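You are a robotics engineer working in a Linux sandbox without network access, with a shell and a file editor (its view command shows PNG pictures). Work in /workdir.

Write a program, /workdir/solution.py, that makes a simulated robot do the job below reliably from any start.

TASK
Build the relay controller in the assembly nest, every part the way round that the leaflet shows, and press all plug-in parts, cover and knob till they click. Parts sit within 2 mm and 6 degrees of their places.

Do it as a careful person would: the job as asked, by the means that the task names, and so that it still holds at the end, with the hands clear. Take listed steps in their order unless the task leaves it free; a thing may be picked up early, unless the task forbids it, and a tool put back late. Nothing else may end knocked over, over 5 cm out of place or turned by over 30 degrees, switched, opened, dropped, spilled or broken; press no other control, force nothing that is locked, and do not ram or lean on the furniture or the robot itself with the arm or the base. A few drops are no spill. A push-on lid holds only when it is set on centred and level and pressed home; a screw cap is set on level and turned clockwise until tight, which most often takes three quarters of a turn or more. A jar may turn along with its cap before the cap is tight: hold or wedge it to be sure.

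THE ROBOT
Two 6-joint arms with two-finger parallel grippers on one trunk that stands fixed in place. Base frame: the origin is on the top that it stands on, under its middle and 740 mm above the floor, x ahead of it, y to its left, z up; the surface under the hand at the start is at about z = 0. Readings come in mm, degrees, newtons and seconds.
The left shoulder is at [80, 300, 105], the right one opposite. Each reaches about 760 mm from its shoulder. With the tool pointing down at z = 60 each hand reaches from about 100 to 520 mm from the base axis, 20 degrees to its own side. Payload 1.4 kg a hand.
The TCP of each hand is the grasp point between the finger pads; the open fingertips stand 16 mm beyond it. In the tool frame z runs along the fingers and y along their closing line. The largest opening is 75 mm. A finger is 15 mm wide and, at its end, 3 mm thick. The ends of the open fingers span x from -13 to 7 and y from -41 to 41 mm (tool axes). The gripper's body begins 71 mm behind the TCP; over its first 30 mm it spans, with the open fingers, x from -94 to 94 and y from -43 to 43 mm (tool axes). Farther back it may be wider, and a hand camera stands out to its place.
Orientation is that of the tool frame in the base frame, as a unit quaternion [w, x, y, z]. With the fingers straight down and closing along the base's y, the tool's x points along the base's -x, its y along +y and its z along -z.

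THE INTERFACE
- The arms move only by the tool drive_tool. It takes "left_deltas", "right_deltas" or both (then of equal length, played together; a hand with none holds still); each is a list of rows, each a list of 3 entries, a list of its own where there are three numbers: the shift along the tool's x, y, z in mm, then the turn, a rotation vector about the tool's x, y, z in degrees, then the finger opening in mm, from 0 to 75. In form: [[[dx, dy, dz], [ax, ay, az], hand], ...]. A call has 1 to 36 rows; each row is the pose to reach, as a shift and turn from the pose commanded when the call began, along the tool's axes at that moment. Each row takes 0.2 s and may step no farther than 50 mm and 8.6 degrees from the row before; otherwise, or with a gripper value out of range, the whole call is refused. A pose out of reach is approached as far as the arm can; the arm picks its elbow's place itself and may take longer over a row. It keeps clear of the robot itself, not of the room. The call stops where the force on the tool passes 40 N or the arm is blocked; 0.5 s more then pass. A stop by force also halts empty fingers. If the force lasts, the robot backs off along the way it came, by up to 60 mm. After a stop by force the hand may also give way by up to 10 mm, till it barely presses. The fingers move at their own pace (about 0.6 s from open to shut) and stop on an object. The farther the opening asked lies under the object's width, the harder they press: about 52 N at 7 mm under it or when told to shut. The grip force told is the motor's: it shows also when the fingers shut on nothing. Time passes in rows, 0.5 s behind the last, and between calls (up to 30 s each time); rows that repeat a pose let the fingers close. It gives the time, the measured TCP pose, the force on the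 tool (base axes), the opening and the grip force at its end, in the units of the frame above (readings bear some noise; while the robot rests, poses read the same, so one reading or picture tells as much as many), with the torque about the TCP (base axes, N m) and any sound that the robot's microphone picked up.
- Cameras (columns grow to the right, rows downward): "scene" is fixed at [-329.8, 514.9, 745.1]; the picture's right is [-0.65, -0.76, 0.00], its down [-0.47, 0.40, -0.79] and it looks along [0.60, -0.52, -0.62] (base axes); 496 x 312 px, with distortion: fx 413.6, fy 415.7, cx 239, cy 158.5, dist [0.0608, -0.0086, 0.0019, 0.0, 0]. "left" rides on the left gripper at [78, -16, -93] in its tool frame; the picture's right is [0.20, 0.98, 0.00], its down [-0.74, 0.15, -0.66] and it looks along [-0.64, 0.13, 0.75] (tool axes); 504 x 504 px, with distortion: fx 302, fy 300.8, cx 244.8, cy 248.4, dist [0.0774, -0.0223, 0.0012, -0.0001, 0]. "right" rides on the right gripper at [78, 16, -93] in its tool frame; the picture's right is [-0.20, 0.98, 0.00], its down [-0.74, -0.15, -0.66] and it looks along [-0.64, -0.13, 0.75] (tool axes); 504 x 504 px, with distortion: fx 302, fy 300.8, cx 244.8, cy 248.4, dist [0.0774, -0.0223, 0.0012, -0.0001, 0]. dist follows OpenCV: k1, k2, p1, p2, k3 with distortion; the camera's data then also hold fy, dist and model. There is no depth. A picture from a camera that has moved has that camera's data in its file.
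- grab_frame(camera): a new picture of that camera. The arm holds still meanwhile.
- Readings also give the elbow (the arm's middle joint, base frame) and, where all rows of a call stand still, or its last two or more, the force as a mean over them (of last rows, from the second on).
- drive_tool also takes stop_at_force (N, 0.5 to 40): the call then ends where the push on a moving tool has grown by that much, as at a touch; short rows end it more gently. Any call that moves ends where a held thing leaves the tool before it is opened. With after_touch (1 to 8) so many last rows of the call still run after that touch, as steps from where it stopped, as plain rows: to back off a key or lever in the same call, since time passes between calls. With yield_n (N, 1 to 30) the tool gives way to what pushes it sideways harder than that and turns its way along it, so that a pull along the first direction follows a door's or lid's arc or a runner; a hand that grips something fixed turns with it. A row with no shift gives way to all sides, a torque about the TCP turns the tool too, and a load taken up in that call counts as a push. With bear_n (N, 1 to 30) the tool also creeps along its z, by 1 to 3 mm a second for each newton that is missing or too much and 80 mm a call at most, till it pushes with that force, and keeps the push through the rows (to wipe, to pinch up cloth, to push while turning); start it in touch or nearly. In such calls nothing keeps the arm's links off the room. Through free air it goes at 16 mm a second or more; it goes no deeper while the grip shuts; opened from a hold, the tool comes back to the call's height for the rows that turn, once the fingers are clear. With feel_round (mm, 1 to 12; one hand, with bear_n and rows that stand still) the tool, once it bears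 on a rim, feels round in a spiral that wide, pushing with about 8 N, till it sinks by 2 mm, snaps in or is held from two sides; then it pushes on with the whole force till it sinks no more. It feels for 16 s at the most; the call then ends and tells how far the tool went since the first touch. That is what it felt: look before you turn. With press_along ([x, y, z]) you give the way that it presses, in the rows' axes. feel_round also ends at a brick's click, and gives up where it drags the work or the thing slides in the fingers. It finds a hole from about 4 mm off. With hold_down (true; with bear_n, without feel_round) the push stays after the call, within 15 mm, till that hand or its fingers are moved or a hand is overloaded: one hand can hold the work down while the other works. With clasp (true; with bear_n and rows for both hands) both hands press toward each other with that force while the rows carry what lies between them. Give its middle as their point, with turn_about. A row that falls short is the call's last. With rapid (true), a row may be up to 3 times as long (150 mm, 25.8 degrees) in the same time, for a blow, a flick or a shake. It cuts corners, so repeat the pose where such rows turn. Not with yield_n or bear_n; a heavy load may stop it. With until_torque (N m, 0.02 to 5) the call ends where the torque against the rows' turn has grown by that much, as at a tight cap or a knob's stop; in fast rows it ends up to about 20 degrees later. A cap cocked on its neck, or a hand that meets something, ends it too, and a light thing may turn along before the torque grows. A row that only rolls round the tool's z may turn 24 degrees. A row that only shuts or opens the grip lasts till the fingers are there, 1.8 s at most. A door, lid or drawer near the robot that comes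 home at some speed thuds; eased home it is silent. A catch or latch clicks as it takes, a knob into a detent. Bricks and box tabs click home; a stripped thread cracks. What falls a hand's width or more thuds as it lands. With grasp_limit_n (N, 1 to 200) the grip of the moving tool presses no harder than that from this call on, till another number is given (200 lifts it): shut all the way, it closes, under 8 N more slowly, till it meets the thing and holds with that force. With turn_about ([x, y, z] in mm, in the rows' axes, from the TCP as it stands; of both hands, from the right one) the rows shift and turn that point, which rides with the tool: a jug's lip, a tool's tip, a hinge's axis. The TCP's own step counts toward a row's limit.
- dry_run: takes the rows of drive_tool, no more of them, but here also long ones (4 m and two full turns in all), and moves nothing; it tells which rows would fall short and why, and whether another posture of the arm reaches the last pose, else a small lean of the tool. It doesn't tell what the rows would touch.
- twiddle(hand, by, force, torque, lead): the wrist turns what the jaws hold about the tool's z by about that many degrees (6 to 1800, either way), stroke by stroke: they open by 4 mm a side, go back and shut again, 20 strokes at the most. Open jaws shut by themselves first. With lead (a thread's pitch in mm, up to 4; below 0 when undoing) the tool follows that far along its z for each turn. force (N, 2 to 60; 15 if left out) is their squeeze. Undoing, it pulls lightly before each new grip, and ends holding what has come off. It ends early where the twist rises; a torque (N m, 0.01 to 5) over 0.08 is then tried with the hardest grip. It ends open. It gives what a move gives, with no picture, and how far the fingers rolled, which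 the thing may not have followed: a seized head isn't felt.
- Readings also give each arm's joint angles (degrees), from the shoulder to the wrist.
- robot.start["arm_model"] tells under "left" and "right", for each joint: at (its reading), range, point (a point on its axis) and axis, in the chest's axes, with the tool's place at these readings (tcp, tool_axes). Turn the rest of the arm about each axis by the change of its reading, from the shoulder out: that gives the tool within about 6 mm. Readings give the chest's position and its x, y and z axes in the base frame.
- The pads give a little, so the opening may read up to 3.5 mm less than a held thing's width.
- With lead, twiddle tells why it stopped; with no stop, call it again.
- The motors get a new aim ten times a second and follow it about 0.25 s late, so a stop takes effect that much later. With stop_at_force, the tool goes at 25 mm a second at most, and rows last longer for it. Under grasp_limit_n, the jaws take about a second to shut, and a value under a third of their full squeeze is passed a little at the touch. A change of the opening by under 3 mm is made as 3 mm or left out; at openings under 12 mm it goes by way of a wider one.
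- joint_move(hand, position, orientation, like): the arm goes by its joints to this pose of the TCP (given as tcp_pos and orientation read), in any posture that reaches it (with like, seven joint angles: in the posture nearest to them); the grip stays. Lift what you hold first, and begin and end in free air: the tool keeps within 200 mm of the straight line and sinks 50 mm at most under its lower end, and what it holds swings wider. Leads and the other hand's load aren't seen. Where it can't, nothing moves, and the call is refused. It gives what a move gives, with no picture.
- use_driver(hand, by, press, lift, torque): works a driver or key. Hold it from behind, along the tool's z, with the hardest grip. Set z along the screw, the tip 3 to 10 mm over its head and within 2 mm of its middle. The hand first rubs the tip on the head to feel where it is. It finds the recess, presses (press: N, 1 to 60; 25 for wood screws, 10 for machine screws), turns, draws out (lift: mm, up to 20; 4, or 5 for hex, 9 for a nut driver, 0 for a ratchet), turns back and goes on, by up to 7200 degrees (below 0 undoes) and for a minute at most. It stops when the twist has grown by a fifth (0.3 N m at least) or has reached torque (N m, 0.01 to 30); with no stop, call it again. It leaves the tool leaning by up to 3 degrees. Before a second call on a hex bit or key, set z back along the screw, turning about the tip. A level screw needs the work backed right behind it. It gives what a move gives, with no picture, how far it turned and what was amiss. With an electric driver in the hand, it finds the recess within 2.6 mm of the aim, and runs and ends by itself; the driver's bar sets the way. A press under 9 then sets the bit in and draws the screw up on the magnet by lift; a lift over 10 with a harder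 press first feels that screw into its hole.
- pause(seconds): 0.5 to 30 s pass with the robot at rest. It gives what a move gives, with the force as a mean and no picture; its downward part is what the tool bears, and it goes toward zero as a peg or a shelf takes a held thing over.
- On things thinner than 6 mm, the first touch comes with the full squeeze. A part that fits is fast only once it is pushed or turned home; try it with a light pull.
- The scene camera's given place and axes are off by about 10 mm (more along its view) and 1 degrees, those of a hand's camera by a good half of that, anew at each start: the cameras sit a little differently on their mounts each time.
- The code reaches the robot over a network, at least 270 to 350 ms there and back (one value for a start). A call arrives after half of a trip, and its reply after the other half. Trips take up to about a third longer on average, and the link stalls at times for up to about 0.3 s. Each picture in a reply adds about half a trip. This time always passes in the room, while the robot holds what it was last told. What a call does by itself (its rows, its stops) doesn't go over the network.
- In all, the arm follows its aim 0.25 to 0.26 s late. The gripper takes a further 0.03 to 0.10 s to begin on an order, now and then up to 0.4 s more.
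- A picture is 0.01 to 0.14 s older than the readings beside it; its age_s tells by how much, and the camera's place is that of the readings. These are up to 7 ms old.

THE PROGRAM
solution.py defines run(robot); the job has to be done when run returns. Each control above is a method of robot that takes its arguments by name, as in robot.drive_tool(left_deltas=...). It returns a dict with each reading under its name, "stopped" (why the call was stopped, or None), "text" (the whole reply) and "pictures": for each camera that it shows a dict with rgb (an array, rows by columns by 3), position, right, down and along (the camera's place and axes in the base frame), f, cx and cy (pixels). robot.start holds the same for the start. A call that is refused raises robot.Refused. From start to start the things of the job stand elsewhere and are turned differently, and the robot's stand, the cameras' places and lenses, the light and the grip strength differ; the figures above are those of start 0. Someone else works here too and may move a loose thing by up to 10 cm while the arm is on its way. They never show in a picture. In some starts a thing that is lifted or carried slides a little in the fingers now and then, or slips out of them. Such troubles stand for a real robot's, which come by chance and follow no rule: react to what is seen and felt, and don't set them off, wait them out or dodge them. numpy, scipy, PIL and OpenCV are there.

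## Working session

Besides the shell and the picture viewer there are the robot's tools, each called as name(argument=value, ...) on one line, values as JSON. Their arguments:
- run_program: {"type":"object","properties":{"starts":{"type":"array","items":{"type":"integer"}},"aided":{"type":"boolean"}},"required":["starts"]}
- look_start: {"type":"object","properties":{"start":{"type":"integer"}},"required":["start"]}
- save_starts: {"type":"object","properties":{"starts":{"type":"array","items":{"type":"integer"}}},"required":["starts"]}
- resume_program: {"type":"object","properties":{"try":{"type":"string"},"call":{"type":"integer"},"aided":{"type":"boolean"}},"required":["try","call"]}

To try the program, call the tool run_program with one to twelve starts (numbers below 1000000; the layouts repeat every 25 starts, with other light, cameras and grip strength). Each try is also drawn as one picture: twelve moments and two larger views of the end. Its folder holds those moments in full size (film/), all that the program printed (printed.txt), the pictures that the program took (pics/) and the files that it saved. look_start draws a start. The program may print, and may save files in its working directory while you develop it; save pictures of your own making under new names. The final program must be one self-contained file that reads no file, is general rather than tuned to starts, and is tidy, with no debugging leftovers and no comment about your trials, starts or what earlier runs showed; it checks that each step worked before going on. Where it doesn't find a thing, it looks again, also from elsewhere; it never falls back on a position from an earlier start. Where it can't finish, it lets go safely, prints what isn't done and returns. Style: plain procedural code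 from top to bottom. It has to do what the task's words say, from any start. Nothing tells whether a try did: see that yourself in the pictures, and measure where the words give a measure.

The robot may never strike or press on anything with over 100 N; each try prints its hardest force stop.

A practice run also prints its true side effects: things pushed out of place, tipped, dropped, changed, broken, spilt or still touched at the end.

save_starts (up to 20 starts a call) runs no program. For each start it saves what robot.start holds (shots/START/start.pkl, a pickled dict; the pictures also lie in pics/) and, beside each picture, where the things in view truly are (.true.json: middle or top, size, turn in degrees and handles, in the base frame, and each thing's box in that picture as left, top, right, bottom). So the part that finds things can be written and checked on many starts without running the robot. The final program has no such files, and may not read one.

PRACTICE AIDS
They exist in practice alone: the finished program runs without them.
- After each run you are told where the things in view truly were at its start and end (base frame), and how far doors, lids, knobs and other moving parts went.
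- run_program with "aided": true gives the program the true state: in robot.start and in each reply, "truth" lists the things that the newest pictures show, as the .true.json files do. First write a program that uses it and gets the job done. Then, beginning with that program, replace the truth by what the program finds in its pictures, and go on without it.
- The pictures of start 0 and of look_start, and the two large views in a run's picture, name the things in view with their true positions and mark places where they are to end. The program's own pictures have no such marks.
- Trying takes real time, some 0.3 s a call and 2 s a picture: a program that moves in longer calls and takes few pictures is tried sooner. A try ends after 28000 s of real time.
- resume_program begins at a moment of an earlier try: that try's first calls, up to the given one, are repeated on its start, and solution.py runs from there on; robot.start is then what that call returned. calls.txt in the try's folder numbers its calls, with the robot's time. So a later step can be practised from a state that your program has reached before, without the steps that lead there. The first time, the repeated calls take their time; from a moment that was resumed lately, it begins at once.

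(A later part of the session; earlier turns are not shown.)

View /workdir/v/a.png

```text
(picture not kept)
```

```bash
cd /workdir && cat src/85_handling.py
```

```text
# ---------------------------------------------------------------- handling

FINGERTIPS = np.array([(0, 0, 16.0)])


def follow_hands():
    for hand, thing in NOW["held"].items():
        thing["pose"] = tool_pose(hand) @ thing["grip"]


def sight_again(thing, picture, spread=(2.5, 2.5, 1.5, 1, 1, 2)):
    """A thing's pose as one picture shows it; the known pose if something stands in the way of the view."""
    follow_hands()
    T, quality, sightings = fit(views_of(thing["name"], [picture]), SHAPES[thing["kind"]], thing["pose"], spread, (7, 4, 2.5, 1.4, 0.8))
    say("   sight q %.2f" % quality, [s["sought"] for s in sightings])
    if sum(s["sought"] for s in sightings) < 15:
        return thing["pose"]
    if quality < 0.35:
        raise Trouble(f"the {thing['name']} isn't where it was")
    return T


def sight_held(hand, pictures=()):
    """Learns how a thing sits between the fingers, even if it has slid: from some pictures, or from a new one of that hand.

    Tells whether the thing was seen there.
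    """
    pictures = pictures or [snap(hand)]
    thing, pads = held_by(hand), tool_pose(hand) @ shift(z=10)
    follow_hands()
    shape, views, fits, stereo = SHAPES[thing["kind"]], views_of(thing["name"], pictures), [], len(pictures) > 1
    firm = (2, 2, 2, 1, 1.5, 1) if stereo else (2, 0.6, 2, 0.7, 0.5, 0.7)
    line = unit(middle_of(thing) - views[0][1][:3, 3])
    starts = [thing["pose"], thing["pose"], tool_pose(hand) @ thing["first grip"]]
    starts += [shift(*depth * line) @ thing["pose"] for depth in (-4, 4, -8, 8) if stereo]
    starts += [pads @ twist(NOW["chance"].normal(size=6) * (4, 0, 4, 0, 0.15, 0)) @ inverse(pads) @ starts[k % 3] for k in range(9)]
    for attempt, start in enumerate(starts):
        T, quality, sightings = fit(views, shape, start, (3, firm[1], 3, 2, 5, 2) if attempt else firm,
                                    (7, 4, 2.5, 1.4, 0.8), pads, (0.25, 2.5, 0.3))
        doubt = bool(attempt) + (apart(T, thing["pose"])[1] / (10 if stereo else 4)) ** 2
        colours = gain(views, shape, T)[0] if thing["kind"] in TOPPLERS else 0
        fits.append((colours + edge_merit(sightings) - min(shape["radius"], 30) * doubt, T, quality, sightings))
        if attempt and least_share(fits[0][3]) > 0.66:
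            break
    _, T, quality, sightings = max(fits, key=lambda result: result[0])
    say("   held q %.2f" % quality, [round(float(s["found"] / s["sought"]), 2) for s in sightings], np.round(untwist(inverse(pads) @ T @ inverse(thing["pose"]) @ pads) * [1, 1, 1, 57, 57, 57], 1), len(fits))
    if quality > 0.3:
        thing.update(pose=T, grip=inverse(tool_pose(hand)) @ T)
    return quality > 0.3


def check_held(hand, pictures=()):
    if not sight_held(hand, pictures):
        raise Trouble(f"the {NOW['held'][hand]['name']} doesn't sit between the fingers as it should")


def sunk(thing, T):
    """Where a thing would first touch something if it sank straight down from T."""
    table = surroundings([thing])
    while leeway([(SHAPES[thing["kind"]]["bulk"], T)], table) > 0.5:
        T = raised(T, -1)
    return T


def held_by(hand):
    """The thing that a hand holds. If it has slipped out, it is thought to lie below the hand."""
    thing = NOW["held"][hand]
    if NOW["gap"][hand] < 0.5 * thing["width"]:
        T = tool_pose(hand) @ thing["grip"]
        del NOW["held"][hand]
        record(thing["name"], sunk(thing, T if T[2, 2] > 0.9 else shift(*T[:3, 3]) @ RESTS[thing["kind"]][0]))
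        raise Trouble(f"the {thing['name']} slipped out of the fingers")
    return thing


def reach(hand, T, opening=None):
    """Goes through free air to a tool pose."""
    q = joints_for(hand, T, 0)
    if q is None:
        raise Trouble(f"the {hand} arm can't reach that far")
    if stride(q, NOW["joints"][hand]) > 40:
        travel(hand, q, opening)
    else:
        glide(hand, T, opening=opening)


def close_on(thing, way):
    """Brings the open fingers round a thing, by sight, and closes them; gives its pose in the tool frame."""
    hand, T = way["hand"], thing["pose"]
    for _ in range(3):
        reach(hand, T @ way["tool"] @ shift(z=-HOVER), way["opening"])
        T = sight_again(thing, snap(hand), (4, 4, 4, 0.7, 0.7, 0.7) if "grip" in thing else (2.5, 2.5, 1, 0.7, 0.7, 1.5))
        off = untwist(inverse(tool_pose(hand) @ shift(z=HOVER)) @ T @ way["tool"])
        say("   hover", np.round(off * [1, 1, 1, 57, 57, 57], 1))
        if np.linalg.norm(off[:2]) < 7:
            break
    tool = T @ way["tool"]
    settle(hand, tool @ shift(z=-19), FINGERTIPS, 1.8, tool[:3, 2])
    for short in (0, 3.5):
        glide(hand, tool @ shift(z=-short), 7)
        if 2 < apart(tool @ shift(z=-short), tool_pose(hand))[0] < 6:
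            glide(hand, tool @ shift(z=-short))
        off = untwist(inverse(tool) @ tool_pose(hand))
        if off[2] < -6 or abs(off[0]) > 4.5:
            break
        set_jaws(hand, 0, grasp_limit_n=45)
        say("   closed", np.round(off * [1, 1, 1, 57, 57, 57], 1), NOW["gap"][hand], way["width"])
        if -4 < NOW["gap"][hand] - way["width"] < 1:
            return shift(-off[0], 0, -off[2]) @ inverse(way["tool"])
        if "grip" not in thing:
            break
        set_jaws(hand, way["opening"])
    NOW["fumbles"].append((hand, tool))
    draw_back(hand, way["opening"], HOVER)
    raise Trouble(f"the fingers missed the {thing['name']}")


def draw_back(hand, opening, distance):
    set_jaws(hand, opening)
    glide(hand, tool_pose(hand) @ shift(z=-distance))


def take(thing, way):
    """Picks a thing up."""
    hand = way["hand"]
    grip = close_on(thing, way)
    NOW["held"][hand] = record(thing["name"], thing["pose"])
    NOW["held"][hand].update({"grip": grip, "first grip": grip, "width": way["width"]})
    glide(hand, raised(tool_pose(hand), 25))
    check_held(hand)


def pass_on(giver, place, taking):
    """Passes the held thing to the other hand."""
    thing = held_by(giver)
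    reach(giver, place @ inverse(thing["grip"]))
    check_held(giver)
    grip = close_on(thing, taking)
    opening = thing["width"] + 12
    thing.update({"grip": grip, "first grip": grip, "width": taking["width"]})
    NOW["held"] = {taking["hand"]: thing}
    draw_back(giver, opening, HOVER)
    check_held(taking["hand"])


def let_go(hand, T):
    """Opens the fingers and draws them back; the thing is thought to stay at T."""
    thing = NOW["held"].pop(hand)
    placed = record(thing["name"], T)
    draw_back(hand, thing["width"] + 7, 20)
    return placed


def lay_down(hand, T):
    reach(hand, raised(T, 25) @ inverse(held_by(hand)["grip"]))
    sight_held(hand)
    glide(hand, raised(T, -1) @ inverse(held_by(hand)["grip"]), 6)
    let_go(hand, T)


def drag(thing, hand, T, step):
    """Presses on a thing with the shut fingertips and pulls it along."""
    reach(hand, raised(T, 20), 0)
    seen = sight_again(thing, snap(hand))
    T = shift(*(seen - thing["pose"])[:3] @ np.append(SHAPES[thing["kind"]]["middle"], 1)) @ T
    settle(hand, raised(T, 9), FINGERTIPS, 2)
    glide(hand, T, 4)
    rows = line_rows(hand, shift(*step) @ tool_pose(hand), 5)
    rows = [(rows[0], force) for force in (2, 4, 6, 8)] + [(q, 8) for q in rows] + [(rows[-1], force) for force in (8, 5, 2, 0)]
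    send({hand: [q + force * bend(hand, q, FINGERTIPS[0]) for q, force in rows]})
    record(thing["name"], shift(*0.7 * step) @ thing["pose"])
    glide(hand, tool_pose(hand) @ shift(z=-20) @ shift(*inverse(T)[:3, 2] * 15))
```

```bash
cd /workdir && cat src/60_motion.py
```

```text
# ---------------------------------------------------------------- moving

class Trouble(Exception):
    """A step went wrong, and has to be tried again."""


class NoWay(Trouble):
    """An arm can't get there without touching something."""


LEVERS = np.array([450, 420, 330, 220, 150, 110])
FRICTION = np.radians([0.18, 0.22, 0.2, 0.3, 0.25, 0.25])
STIFFNESS = np.array([80, 80, 80, 30, 16, 15])
PARKINGS = np.radians([[turn, lean, 80 - lean, 80, 90, 0] for lean in (-28, -10) for turn in (-25, -55, -85)])


def stride(a, b):
    """About how many mm the arm sweeps between two sets of joint angles."""
    return np.linalg.norm((np.asarray(b) - a) * LEVERS, axis=-1)


def route(hand, goal, margin):
    """A path of joint angles from the hand's command to a goal that keeps some margin from everything, or None."""
    start, chance = NOW["command"][hand], NOW["chance"]
    table = np.vstack([surroundings(floor=1.6 * margin), table_of(arm_bulks(OTHER[hand], NOW["joints"][OTHER[hand]]))])
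    ends = [(q, arm_leeways(hand, q, table, 60) - 1.5) for q in (start, goal)]

    def spare_room(q):
        needed = np.min([np.minimum(room + margin ** 2 / 2400 * stride(q, end), margin) for end, room in ends], 0)
        return min((arm_leeways(hand, q, table, 60) - needed).min(), wrist_radius(q) - 45)

    def clear(a, b):
        done, length = 0, stride(a, b) + 1e-6
        while done < length:
            room = spare_room(a + (b - a) * done / length)
            if room < 0:
                return False
            done += 5 + 0.8 * room
        return True

    if clear(start, goal):
        return [start, goal]
    vias = [joints_for(hand, T) for q in (start, goal) for tool in [tool_pose(hand, q)]
            for T in (tool @ shift(z=-50), raised(tool, 45), raised(tool, 100))]
    vias += [(start + goal) / 2 - np.radians([0, lift, 0, 0, 0, 0]) for lift in (8, 20)]
    trees = [[start]], [[goal]]
    for attempt in range(100):
        via = vias[attempt] if attempt < len(vias) else (chance.dirichlet([0.6, 0.6, 0.4]) @ [start, goal, PARKINGS[0]]
                                                        + chance.normal(0, chance.uniform(0.05, 0.4), 6))
        if via is None or spare(via) < 2 or spare_room(via) < 0:
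            continue
        links = [next((path for path in sorted(tree, key=lambda p: stride(p[-1], via))[:3] if clear(path[-1], via)), None)
                 for tree in trees]
        if all(links):
            path, short = links[0] + [via] + links[1][::-1], [0]
            while short[-1] < len(path) - 1:
                short.append(next(k for k in range(len(path) - 1, 0, -1) if k == short[-1] + 1 or clear(path[short[-1]], path[k])))
            return [path[k] for k in short]
        for tree, path in zip(trees, links):
            if path:
                tree.append(path + [via])
    return None


def travel(hand, goal, opening=None):
    """Goes through free air to some joint angles, after parking the other arm if it is in the way."""
    other = OTHER[hand]
    ends = [table_of(arm_bulks(hand, q)) for q in (NOW["joints"][hand], goal)]

    def room(q):
        return min(leeway(arm_bulks(other, q), table, 80) for table in ends)

    if other not in NOW["held"] and room(NOW["joints"][other]) < 70:
        clear = [q for q in PARKINGS if arm_leeways(other, q, surroundings()).min() > 25]
        best = max(clear + [NOW["joints"][other]], key=room)
        try:
            if room(best) > room(NOW["joints"][other]) + 10:
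                drive(other, best)
        except NoWay:
            if room(NOW["joints"][other]) < 20:
                raise
    if other not in NOW["held"] and route(hand, goal, 22) is None and stride(NOW["joints"][other], PARKINGS).min() > 30:
        drive(other, PARKINGS[0])
    drive(hand, goal, opening)


def drive(hand, goal, opening=None):
    """Goes to some joint angles; goes back if the robot finds the way too near to its own body."""
    path = next(filter(None, (route(hand, goal, margin) for margin in (22, 14, 8))), None)
    if path is None:
        raise NoWay(f"there is no clear way for the {hand} arm")
    NOW["trim"][hand] = np.zeros(6)
    rows = [row for leg in zip(path, path[1:]) for row in in_between(hand, leg)]
    stopped = send({hand: rows}, opening)
    if not stopped and stride(NOW["joints"][hand], goal) > 8:
        say("   short by", round(stride(NOW["joints"][hand], goal)))
        restate(hand)
        if stride(NOW["joints"][hand], goal) < 60:
            stopped = send({hand: in_between(hand, [NOW["joints"][hand], goal])})
    if stopped:
        raise Trouble(f"the {hand} arm was stopped on its way: {stopped}")
    if stride(NOW["joints"][hand], goal) > 14:
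        restate(hand)
        send({hand: [path[0], *rows[:stride(NOW["joints"][hand], rows).argmin()]][::-1]})
        restate(hand)
        raise NoWay(f"the {hand} arm doesn't get through")


def line_rows(hand, T, step):
    """Rows that take the tool straight to T, about step mm at a time, each leading by the joints' friction."""
    first = NOW["joints"][hand]
    origin = tool_pose(hand)
    change = untwist(inverse(origin) @ T)
    count = int(max(np.linalg.norm(change[:3]) / step, np.degrees(np.linalg.norm(change[3:])) / min(6, step / 2))) + 1
    rows = [joints_for(hand, origin @ twist(change * (k + 1) / count), -0.5) for k in range(count)]
    if any(q is None for q in rows):
        raise Trouble(f"the {hand} arm can't reach that far")
    return [q + NOW["trim"][hand] + FRICTION * np.tanh((q - first) / np.radians(0.15)) for q in rows]


def glide(hand, T, step=12, opening=None, **options):
    return send({hand: line_rows(hand, T, step)}, opening, **options)


def settle(hand, T, points, slack, axis=(0, 0, 1)):
    """Goes to a tool pose nearby, again and again till some points of the tool frame stray from an axis by less than slack."""
    for _ in range(7):
        if glide(hand, T, 9):
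            raise Trouble(f"the {hand} hand was stopped")
        miss = moved(T, points) - moved(tool_pose(hand), points)
        if np.linalg.norm(miss - 0.6 * np.outer(miss @ axis, axis), axis=1).max() < slack:
            break
        NOW["trim"][hand] = (0.85 * NOW["trim"][hand] + 0.35 * (joints_for(hand, T, -1) - NOW["joints"][hand])).clip(-0.015, 0.015)
    say("   settled", _, miss.mean(0))


def bend(hand, q, point):
    """The change of the joints' command with which a point of the tool frame presses straight down with 1 N."""
    frames = true_chain(hand, q)
    torques = np.cross(joint_axes(hand, frames), moved(frames[-1], point) - frames[:6, :3, 3]) @ (0, 0, -0.001)
    return torques * (1 / STIFFNESS + SAG)


def push(hand, point, forces):
    """Presses straight down at a point of the tool frame and lets off again, with one force after the other till it clicks."""
    start, per_newton = NOW["command"][hand], bend(hand, NOW["joints"][hand], point)
    for force in forces:
        shares = [*np.linspace(0, 1, force // 4 + 2)[1:], 1, 1, 1, 1, 1, 0.7, 0.4, 0.15]
        if send({hand: [start + share * force * per_newton for share in shares]}):
            return
        say("   push", force)
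        if NOW["clicks"]:
            break
    restate(hand)


def set_jaws(hand, opening, **options):
    send({hand: [NOW["command"][hand]]}, opening, **options)
    for _ in range(3):
        before = NOW["gap"][hand]
        if abs(before - opening) < 2.5:
            break
        send({hand: [NOW["command"][hand]]})
        if abs(NOW["gap"][hand] - before) < 0.5:
            break


DOWN = pitched(180)
STANCES = [pose(Rotation.from_rotvec(np.radians(tilt) * np.array([np.cos(way), np.sin(way), 0])).as_matrix()) @ yawed(yaw) @ DOWN
           for tilt, ways in ((0, 1), (18, 6), (36, 8), (54, 8), (72, 8)) for way in np.arange(ways) * 2 * np.pi / ways
           for yaw in range(0, 360, 24)]


AIMS = unit(np.array([(0, -0.4, 1), (-0.42, -0.35, 1), (0.42, -0.35, 1), (-0.5, 0.05, 1), (0.5, 0.05, 1)]))


def viewpoints(hands, target, distance, dislike, avoid=()):
    """Some hands with joint angles, the best first, for a clear view of a point in the free part of the picture.

    dislike gives a cost, in mm of travel, for the direction from the point to the camera.
    avoid are more (bulk, pose) to keep clear of and to look past.
    """
    options, found = [], []
    for hand, aim, stance in itertools.product(hands, AIMS, STANCES):
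        camera = stance @ camera_seat(hand)
        toward = -camera[:3, :3] @ aim
        if toward[2] > 0.35:
            cost = dislike(toward) + 200 * abs(aim[0])
            options += [(cost + 600 * abs(far - 1), hand, stance, target + toward * distance * far - camera[:3, 3])
                        for far in (0.85, 1, 1.2, 1.5, 1.9)]
    tall = [(SHAPES[t["kind"]]["bulk"], t["pose"]) for t in NOW["things"].values() if SHAPES[t["kind"]]["corners"][-1, 2] > 36]
    table = np.vstack([surroundings(), table_of([(FIXTURES, np.eye(4)), *avoid])])
    blockers = table_of([(bulk, T) for bulk, T in [(FIXTURES, np.eye(4)), *avoid, *tall]
                         if bulk["padding"] or np.linalg.norm((T @ bulk["middle"])[:3] - target) > 90])
    for cost, hand, stance, place in sorted(options, key=lambda option: option[0]):
        T = pose(stance[:3, :3], place)
        q = joints_for(hand, T, 4) if place[2] > 35 else None
        if q is not None:
            eye = (T @ camera_seat(hand))[:, 3]
            sight = np.linspace(np.append(target + 50 * unit(eye[:3] - target), 1), eye, 30)
            in_view = (blockers @ sight.T).max(1).min() > 5
            if in_view and arm_leeways(hand, q, np.vstack([table, PILLARS[OTHER[hand]]["planes"]])).min() > 22:
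                found.append((cost + 0.45 * stride(q, NOW["joints"][hand]), hand, q))
        if len(found) == 40 or found and cost > min(option[0] for option in found):
            break
    return [option[1:] for option in sorted(found, key=lambda option: option[0])]


def go_to_one(postures, opening=None):
    """Goes to the first of some (hand, joint angles) that there is a way to; gives that hand, or None."""
    for hand, q in postures[:1] + postures[1::4][:3]:
        try:
            travel(hand, q, opening)
            return hand
        except NoWay:
            continue
    return None


def look_at(target, distance, dislike=lambda toward: 300 * abs(toward[2] - 0.9)):
    """A picture of a place from a free hand, or None if there is nowhere to look from."""
    hand = go_to_one(viewpoints([hand for hand in SIDE if hand not in NOW["held"]], np.array(target, float), distance, dislike))
    return hand and snap(hand)
```

```bash
cd /workdir && sed -n 1,175p src/90_job.py; cat build.sh; cat exp/full.py | head -70; ls exp
```

```text
# ---------------------------------------------------------------- the job

# For each part: its seat in the nest's frame; the heights above the seat at which it is lined up, the last one a little
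# above where it would be stopped if it missed; and the height below which it must have found its way in.
SEATS = {"base": (shift(z=8), (18, 10.5), 5),
         "board": (shift(z=14), (19, 10.5), 5),
         "yellow relay": (shift(RELAY_XS[0], 0, 16), (16, 9), 5),
         "teal relay": (shift(RELAY_XS[1], 0, 16), (16, 9), 5),
         "second yellow relay": (shift(RELAY_XS[2], 0, 16), (16, 9), 5),
         "fuse": (shift(FUSE_X, 0, 16.3), (16, 9), 4.8),
         "display": (shift(48, 0, 29.5), (17, 9.5), 5.3),
         "cover": (shift(z=16.7), (58, 22, 14), 5),
         "knob": (shift(48, -12, 56), (17, 10), 5.5),
         "orange plug": (shift(88, 0, 23.8), (18, 11), 6.7),
         "green plug": (shift(-88, 0, 23.8) @ yawed(180), (18, 11), 6.7)}
LAID_IN = ("base", "board")
ATTEMPTS = 10
PECKS = 10
SPOTS = np.mgrid[-10:11, -10:11].reshape(2, -1).T * 0.35


def is_built(name):
    return name in NOW["things"] and NOW["things"][name]["built"]


def seat_of(name):
    """Where a part belongs, going by the part that takes it if that is built in."""
    holder = "base" if name in ("base", "board", "cover") else "board"
    if name == holder or not is_built(holder):
        return NOW["things"]["nest"]["pose"] @ SEATS[name][0]
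    return NOW["things"][holder]["pose"] @ inverse(SEATS[holder][0]) @ SEATS[name][0]


def register(name, pictures):
    """Fits the assembly and the held part to some pictures at once; gives what each picture showed of the held part.

    Unknown are five twists about the named part's seat: of each arm, of the housing in the nest, of the board in the
    housing, and of the part in the fingers.
    """
    things, seat, holder = NOW["things"], twist(untwist(seat_of(name))), next(iter(NOW["held"]), None)
    housing = [part for part in ("base", "cover") if is_built(part)]
    bodies = [(["nest"], (0, 0, 0, 0, 0), (0.3, 0.7, 0.1)), (housing, (0, 0, 1, 0, 0), (0.3, 0.7, 0.1)),
              ([part for part in PARTS if is_built(part) and part not in housing], (0, 0, 1, 1, 0), (0.2, 0.7, 0.1)),
              ([name] * bool(holder), (holder == "left", holder == "right", 0, 0, 1), (0.2, 1.2 if name in LARGE else 2.5, 0.2))]
    bodies = [(names, np.array(signs), play, joined([(SHAPES[kind_of(each)], inverse(things[names[0]]["pose"]) @ things[each]["pose"])
                                                     for each in names])) for names, signs, play in bodies if names]
    unsure = [min(1, 0.15 + 0.5 * (hand == holder) + stride(NOW["joints"][hand], NOW["registered"].get(hand, 0)) / 100) for hand in SIDE]
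    pads = adjoint(inverse(seat) @ tool_pose(holder or "left") @ shift(z=10))
    state, offsets = np.zeros(30), {}
    for width in (7, 4, 2.5, 1.4, 0.8):
        slide = np.diag(variances([0.4, 0.4, 0.02, 0.02, 0.02, 0.12])) * (1 if width < 3 else 0.02)
        doubts = block_diag(*[np.diag(variances([2.5, 2.5, 2, 0.5, 0.5, 0.6])) * share ** 2 for share in unsure], slide, slide,
                            pads @ np.diag(variances([2, 1, 2, 1, 1.5, 1])) @ pads.T)
        follow_hands()
        terms = []
        for picture, (names, signs, play, shape) in itertools.product(pictures, bodies):
            view, before = (picture["hand"], names[0]), offsets.get((picture["hand"], names[0]), np.zeros(6))
            term = edge_term(views_of(names, [picture])[0], shape, seat @ twist(before), inverse(seat) @ things[names[0]]["pose"],
                             width, play, signs - np.eye(5)[list(SIDE).index(picture["hand"])])
            terms += [dict(term, view=view, before=before)] if term else []
        step = best_step(terms, np.linalg.inv(doubts), state, width)
        state, offsets = state + step, {term["view"]: term["offset"] for term in terms}
        for k, hand in enumerate(SIDE):
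            learnt = NOW["learnt"][hand]
            learnt[STAND] = untwist(seat @ twist(step[6 * k:][:6]) @ inverse(seat) @ twist(learnt[STAND]))
        for names, signs, _, _ in bodies:
            for each in names:
                things[each]["pose"] = seat @ twist(signs @ step.reshape(5, 6)) @ inverse(seat) @ things[each]["pose"]
        if holder:
            things[name]["grip"] = inverse(tool_pose(holder)) @ things[name]["pose"]
    NOW["registered"] = {picture["hand"]: picture["joints"] for picture in pictures}
    sightings = [sighting_of(term) for term in terms]
    fixed = [s for s in sightings if not holder or s["view"][1] != name]
    say("   reg", " ".join("%s.%s %d/%d" % (s["view"][0][0], s["view"][1][:5], s["found"], s["sought"]) for s in sightings), *[np.round(v, 1) for v in state.reshape(5, 6)[:, :3]])
    if share_found(fixed) < 0.35 or sum(s["found"] for s in fixed) < 50:
        raise Trouble(f"the seat of the {name} isn't where it was")
    return [s for s in sightings if holder and s["view"][1] == name]


def post_watch(hand, name, elsewhere=False):
    """Puts the free hand's camera where it sees a part's seat from the side, as one camera can't judge depth."""
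    seat, grip = seat_of(name), NOW["held"][hand]["grip"]
    postures = [NOW["joints"][hand], joints_for(hand, seat @ inverse(grip), -2)]
    own = unit((seat @ inverse(grip) @ camera_seat(hand) - seat)[:3, 3])
    former = unit((tool_pose(OTHER[hand]) @ camera_seat(OTHER[hand]) - seat)[:3, 3]) * elsewhere
    avoid = [bulk for q in postures if q is not None for bulk in arm_bulks(hand, q)]
    shape = SHAPES[kind_of(name)]
    built = [(SHAPES[t["kind"]]["bulk"], t["pose"]) for t in NOW["things"].values() if t["built"]]
    screens = table_of(arm_bulks(hand, postures[0])[:4] + built + [(FLOOR, np.eye(4))])
    corners = moved(raised(seat, SEATS[name][1][-1]), shape["middle"] + 0.8 * np.array(box(*shape["half"])))

    def dislike(toward):
        lines = corners[:, None] + np.arange(3, 60, 4)[:, None] * toward
        hidden = ((screens[..., :3] @ lines.reshape(-1, 3).T + screens[..., 3:]).max(1).min(0) < 0).reshape(8, -1).any(1).mean()
        return (500 / np.linalg.norm(np.cross(toward, own)) + 300 * abs(toward @ seat[:3, 0]) + 400 * abs(toward[2] - 0.55)
                + 900 * hidden + 3000 * max(0, toward @ former - 0.8))

    go_to_one(viewpoints([OTHER[hand]], seat[:3, 3], 190, dislike, avoid), 0)


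def watch(hand, name):
    """Learns from both cameras where the held part is; gives how far the corners of its underside are from their places."""
    held_by(hand)
    pictures = [snap(hand), snap(OTHER[hand])]
    telling = 1 if name in LARGE else 2
    if least_share(register(name, pictures)[:telling]) < 0.55:
        check_held(hand, pictures[:telling])
        register(name, pictures)
    thing, seat = NOW["held"][hand], seat_of(name)
    say("   watch", np.round(untwist(inverse(seat) @ thing["pose"]) * [1, 1, 1, 57, 57, 57], 1))
    underside = SHAPES[thing["kind"]]["corners"][::2] * (name != "knob")
    return moved(inverse(seat) @ thing["pose"], underside) - underside


def ways_to_hold(thing):
    return [way_held(hand) for hand in NOW["held"]] or ways_to_take(thing, thing["pose"])


def put_aside(thing):
    """Lays a part on a free place, from which it can be built in; if the fingers can't get round it, drags it a little."""
    name, ways = thing["name"], ways_to_hold(thing)
    move = ways and plan_move(thing, ways[:12], seat_of(name), SEATS[name][1][0])
    if ways and not move and (NOW["held"] or is_upset(thing) and thing["kind"] not in TOPPLERS):
        move = plan_release(thing, min(ways, key=lambda way: lean_of(way["tool"]) + way["cost"] / 4))
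    pull = not move and not NOW["held"] and plan_drag(thing)
    say("move", name, move and (move[0]["hand"], move[0].get("cost"), move[1][:3, 3]), pull and (pull[0], lean_of(pull[1]), pull[2]))
    if pull:
        drag(thing, *pull)
    elif move:
        if not NOW["held"]:
            take(thing, move[0])
        lay_down(move[0]["hand"], move[1])
    else:
        raise Trouble(f"the {name} can't be moved")


def clear_nest():
    """Moves the parts that lie on the nest or against it."""
    nest = NOW["things"]["nest"]
    for _ in range(6):
        picture = look_at(middle_of(nest), 260)
        if picture is None:
            break
        refresh(picture)
        gather(PARTS, [picture])
        zone = table_of([(KEEP_FREE, nest["pose"])])

        def in_the_way(name):
            return leeway([(SHAPES[kind_of(name)]["bulk"], NOW["things"][name]["pose"])], zone) < 0

        names = [name for name in PARTS[1:] if name in NOW["things"] and in_the_way(name)]
        if not names:
            return
        for name in NOW["chance"].permutation(names).tolist() if NOW["doubt"] else names:
            thing = locate(name)
            if in_the_way(name):
                put_aside(thing)
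    raise Trouble("the nest can't be cleared")


def fetch(name):
    """Gets a part into a hand that can build it in, by way of the other hand or of another place if need be; gives that hand."""
    for _ in range(10):
        thing = NOW["things"][name] if NOW["held"] else locate(name)
        way, place, taking = plan_carry(thing, ways_to_hold(thing), seat_of(name), SEATS[name][1][0]) or (None, None, None)
        say("carry", name, way and (way["hand"], round(way["cost"])), taking and round(taking["cost"]))
        if way is None:
            put_aside(thing)
        elif not NOW["held"]:
            mark("plan " + name)
            take(thing, way)
        elif taking:
            pass_on(way["hand"], place, taking)
        else:
            return way["hand"]
#!/bin/bash
# build.sh [experiment file]  -> lib.py (library only) and solution.py
cd /workdir
python - "$@" <<'P'
import glob,sys
lib='\n\n'.join(open(f).read() for f in sorted(glob.glob('src/*.py')))
open("dev/lib.py","w").write(lib+"\n\nLOUD=[]\ndef say(*a): LOUD and print(*a)\ndef mark(*a): pass\n")
import re
if sys.argv[1:]==['final']: lib=''.join(l for l in lib.splitlines(True) if not re.match(r'\s*(say|mark)\(',l))
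if len(sys.argv)>1: open('solution.py','w').write(lib if sys.argv[1]=='final' else lib+'\n\n'+open('dev/logger.py').read()+'\n\n'+open(sys.argv[1]).read())
P
class Capped(BaseException): pass
_send=send
def send(*a,**k):
    if NOW['reply']['t']>CAP: raise Capped()
    return _send(*a,**k)
CAP=2600
_run=run
def run(robot):
    try: _run(Logged(robot))
    except Capped: say('CAPPED')
    except Exception: say(_tb.format_exc())
    mark('end')
drag.py
drop.py
drop2.py
feel.py
fine.py
first.py
full.py
looks.py
resume.py
survey.py
```

```bash
cd /workdir && cat src/20_arms.py | sed -n 90,260p; sed -n '/^31[0-9] /p;/^32[0-5] /p;/^30[0-9] /p' runs/034_start822/calls.txt | tr '\n' '|'
```

```text
def wrist_radius(q):
    """How far the wrist is ahead of the shoulder's upright axis; the robot can't follow a path across that axis."""
    upper, fore, last = np.cumsum(q[1:4])
    return SHOULDER + UPPER_ARM * np.sin(upper) + FOREARM[0] * np.cos(fore) + FOREARM[2] * np.sin(fore) + WRIST * np.sin(last)


def distance_from_shoulder(point, hands=tuple(SIDE)):
    return min(np.hypot(point[0] - 80, point[1] - 300 * SIDE[hand]) for hand in hands)


def spare(q):
    """Degrees left to the nearest joint limit, to an elbow so straight that the arm sways, or to the shoulder's axis."""
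    return np.degrees(min((q - LOWEST).min(), (HIGHEST - q).min(), q[2] - np.radians(40), (wrist_radius(q) - 55) / 200))


def joints_for(hand, T, margin=2.0):
    """The joint readings at which the tool truly has pose T, or None if that is out of reach."""
    true = unchain(hand, inverse(twist(NOW["learnt"][hand][STAND])) @ T)
    if true is None or spare(true) < margin - 8:
        return None
    q = true - reading_error(hand, true - reading_error(hand, true))
    return q if spare(q) >= margin else None


def read_pose(reply, hand):
    w, x, y, z = reply[hand + "_orientation"]
    return pose(Rotation.from_quat([x, y, z, w]).as_matrix(), reply[hand + "_tcp_pos"])


def note(reply):
    NOW["reply"] = reply
    NOW["clicks"] += any(sound in str(reply.get("heard")) for sound in ("snap", "click"))
    say("      heard", reply["heard"]) if "heard" in reply else None
    for hand in SIDE:
        NOW["joints"][hand] = unchain(hand, read_pose(reply, hand), slack=1)
        NOW["gap"][hand] = reply[hand + "_finger_gap"]
    return reply


def in_between(hand, path):
    """The joint path cut up into steps that drive_tool takes as rows, slower near both ends."""
    fine = [a + (b - a) * f for a, b in zip(path, path[1:]) for f in np.arange(1, 41) / 40]
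    fine = np.array([path[0]] + fine)
    tools = [chain(hand, q)[-1] for q in fine]
    lengths = [max(mm / 44, degrees / 7.8, 1e-6) for mm, degrees in map(apart, tools, tools[1:])]
    way = np.concatenate([[0], np.cumsum(lengths)])
    steps = np.minimum(1.0, np.minimum(np.arange(1, 999) * 0.4, 1))
    count = next(n for n in range(1, 999) if np.minimum(steps[:n], steps[:n][::-1]).sum() >= way[-1])
    marks = np.cumsum(np.minimum(steps[:count], steps[:count][::-1]))
    return list(np.stack([np.interp(marks / marks[-1] * way[-1], way, joint) for joint in fine.T], 1))


def send(rows, opening=None, **options):
    """Commands rows of joint angles for one or both hands; tells why the motion was cut short, if it was."""
    for hand, path in rows.items():
        mm, degrees = apart(chain(hand, NOW["command"][hand])[-1], chain(hand, path[0])[-1])
        rows[hand] = [*np.linspace(NOW["command"][hand], path[0], int(max(mm / 45, degrees / 8)) + 2)[1:], *path[1:]]
    count = max(map(len, rows.values()))
    for first in range(0, count, 36):
        arguments, ends = {}, {}
        for hand, path in rows.items():
            if opening is not None:
                NOW["opening"][hand] = opening
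            back = inverse(chain(hand, NOW["command"][hand])[-1])
            part = [path[min(i, len(path) - 1)] for i in range(first, min(first + 36, count))]
            steps = [untwist(back @ chain(hand, q)[-1]) for q in part]
            arguments[hand + "_deltas"] = [[s[:3].tolist(), np.degrees(s[3:]).tolist(), float(NOW["opening"][hand])]
                                           for s in steps]
            ends[hand] = part[-1]
        stopped = note(NOW["robot"].drive_tool(**arguments, **options))["stopped"]
        if stopped:
            say("      stopped:", stopped)
            for hand in rows:
                restate(hand)
            return stopped
        NOW["command"].update(ends)
    return None


def restate(hand):
    """Commands the pose that the hand is read at, so that the robot and the program agree on the command."""
    reply = NOW["reply"]
    NOW["command"][hand], NOW["trim"][hand] = NOW["joints"][hand], np.zeros(6)
    try:
        note(NOW["robot"].joint_move(hand=hand, position=reply[hand + "_tcp_pos"], orientation=reply[hand + "_orientation"],
                                     like=reply[hand + "_joint angles"]))
    except NOW["robot"].Refused as refusal:
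        print(f"The {hand} arm keeps its old command: {refusal}")


def begin(robot):
    NOW.clear()
    NOW.update(robot=robot, joints={}, gap={}, opening={}, things={}, held={}, registered={}, sightings=[], misses=[], fumbles=[],
               clicks=0, doubt=0, chance=np.random.default_rng(0),
               balance={hand: np.ones(3) for hand in SIDE}, trim={hand: np.zeros(6) for hand in SIDE},
               learnt={hand: np.concatenate([np.zeros(12), SAG, np.zeros(6)]) for hand in SIDE})
    note(robot.start)
    NOW["command"] = dict(NOW["joints"])
    NOW["opening"] = {hand: min(75, round(NOW["gap"][hand])) for hand in SIDE}
300 549.3 s joint_move|301 550.5 s drive_tool|302 551.5 s drive_tool|303 552.7 s drive_tool|304 557.0 s drive_tool|305 559.9 s drive_tool|306 560.2 s grab_frame|307 566.0 s drive_tool|308 566.3 s grab_frame|309 574.6 s drive_tool|310 574.9 s grab_frame|311 581.6 s drive_tool|312 581.9 s grab_frame|313 594.1 s drive_tool|314 594.5 s grab_frame|315 605.7 s drive_tool|316 606.0 s grab_frame|317 613.6 s drive_tool|318 614.0 s grab_frame|319 616.8 s drive_tool|320 617.1 s grab_frame|321 623.7 s drive_tool|322 624.1 s grab_frame|323 630.0 s drive_tool|324 630.4 s grab_frame|325 642.8 s drive_tool|
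```

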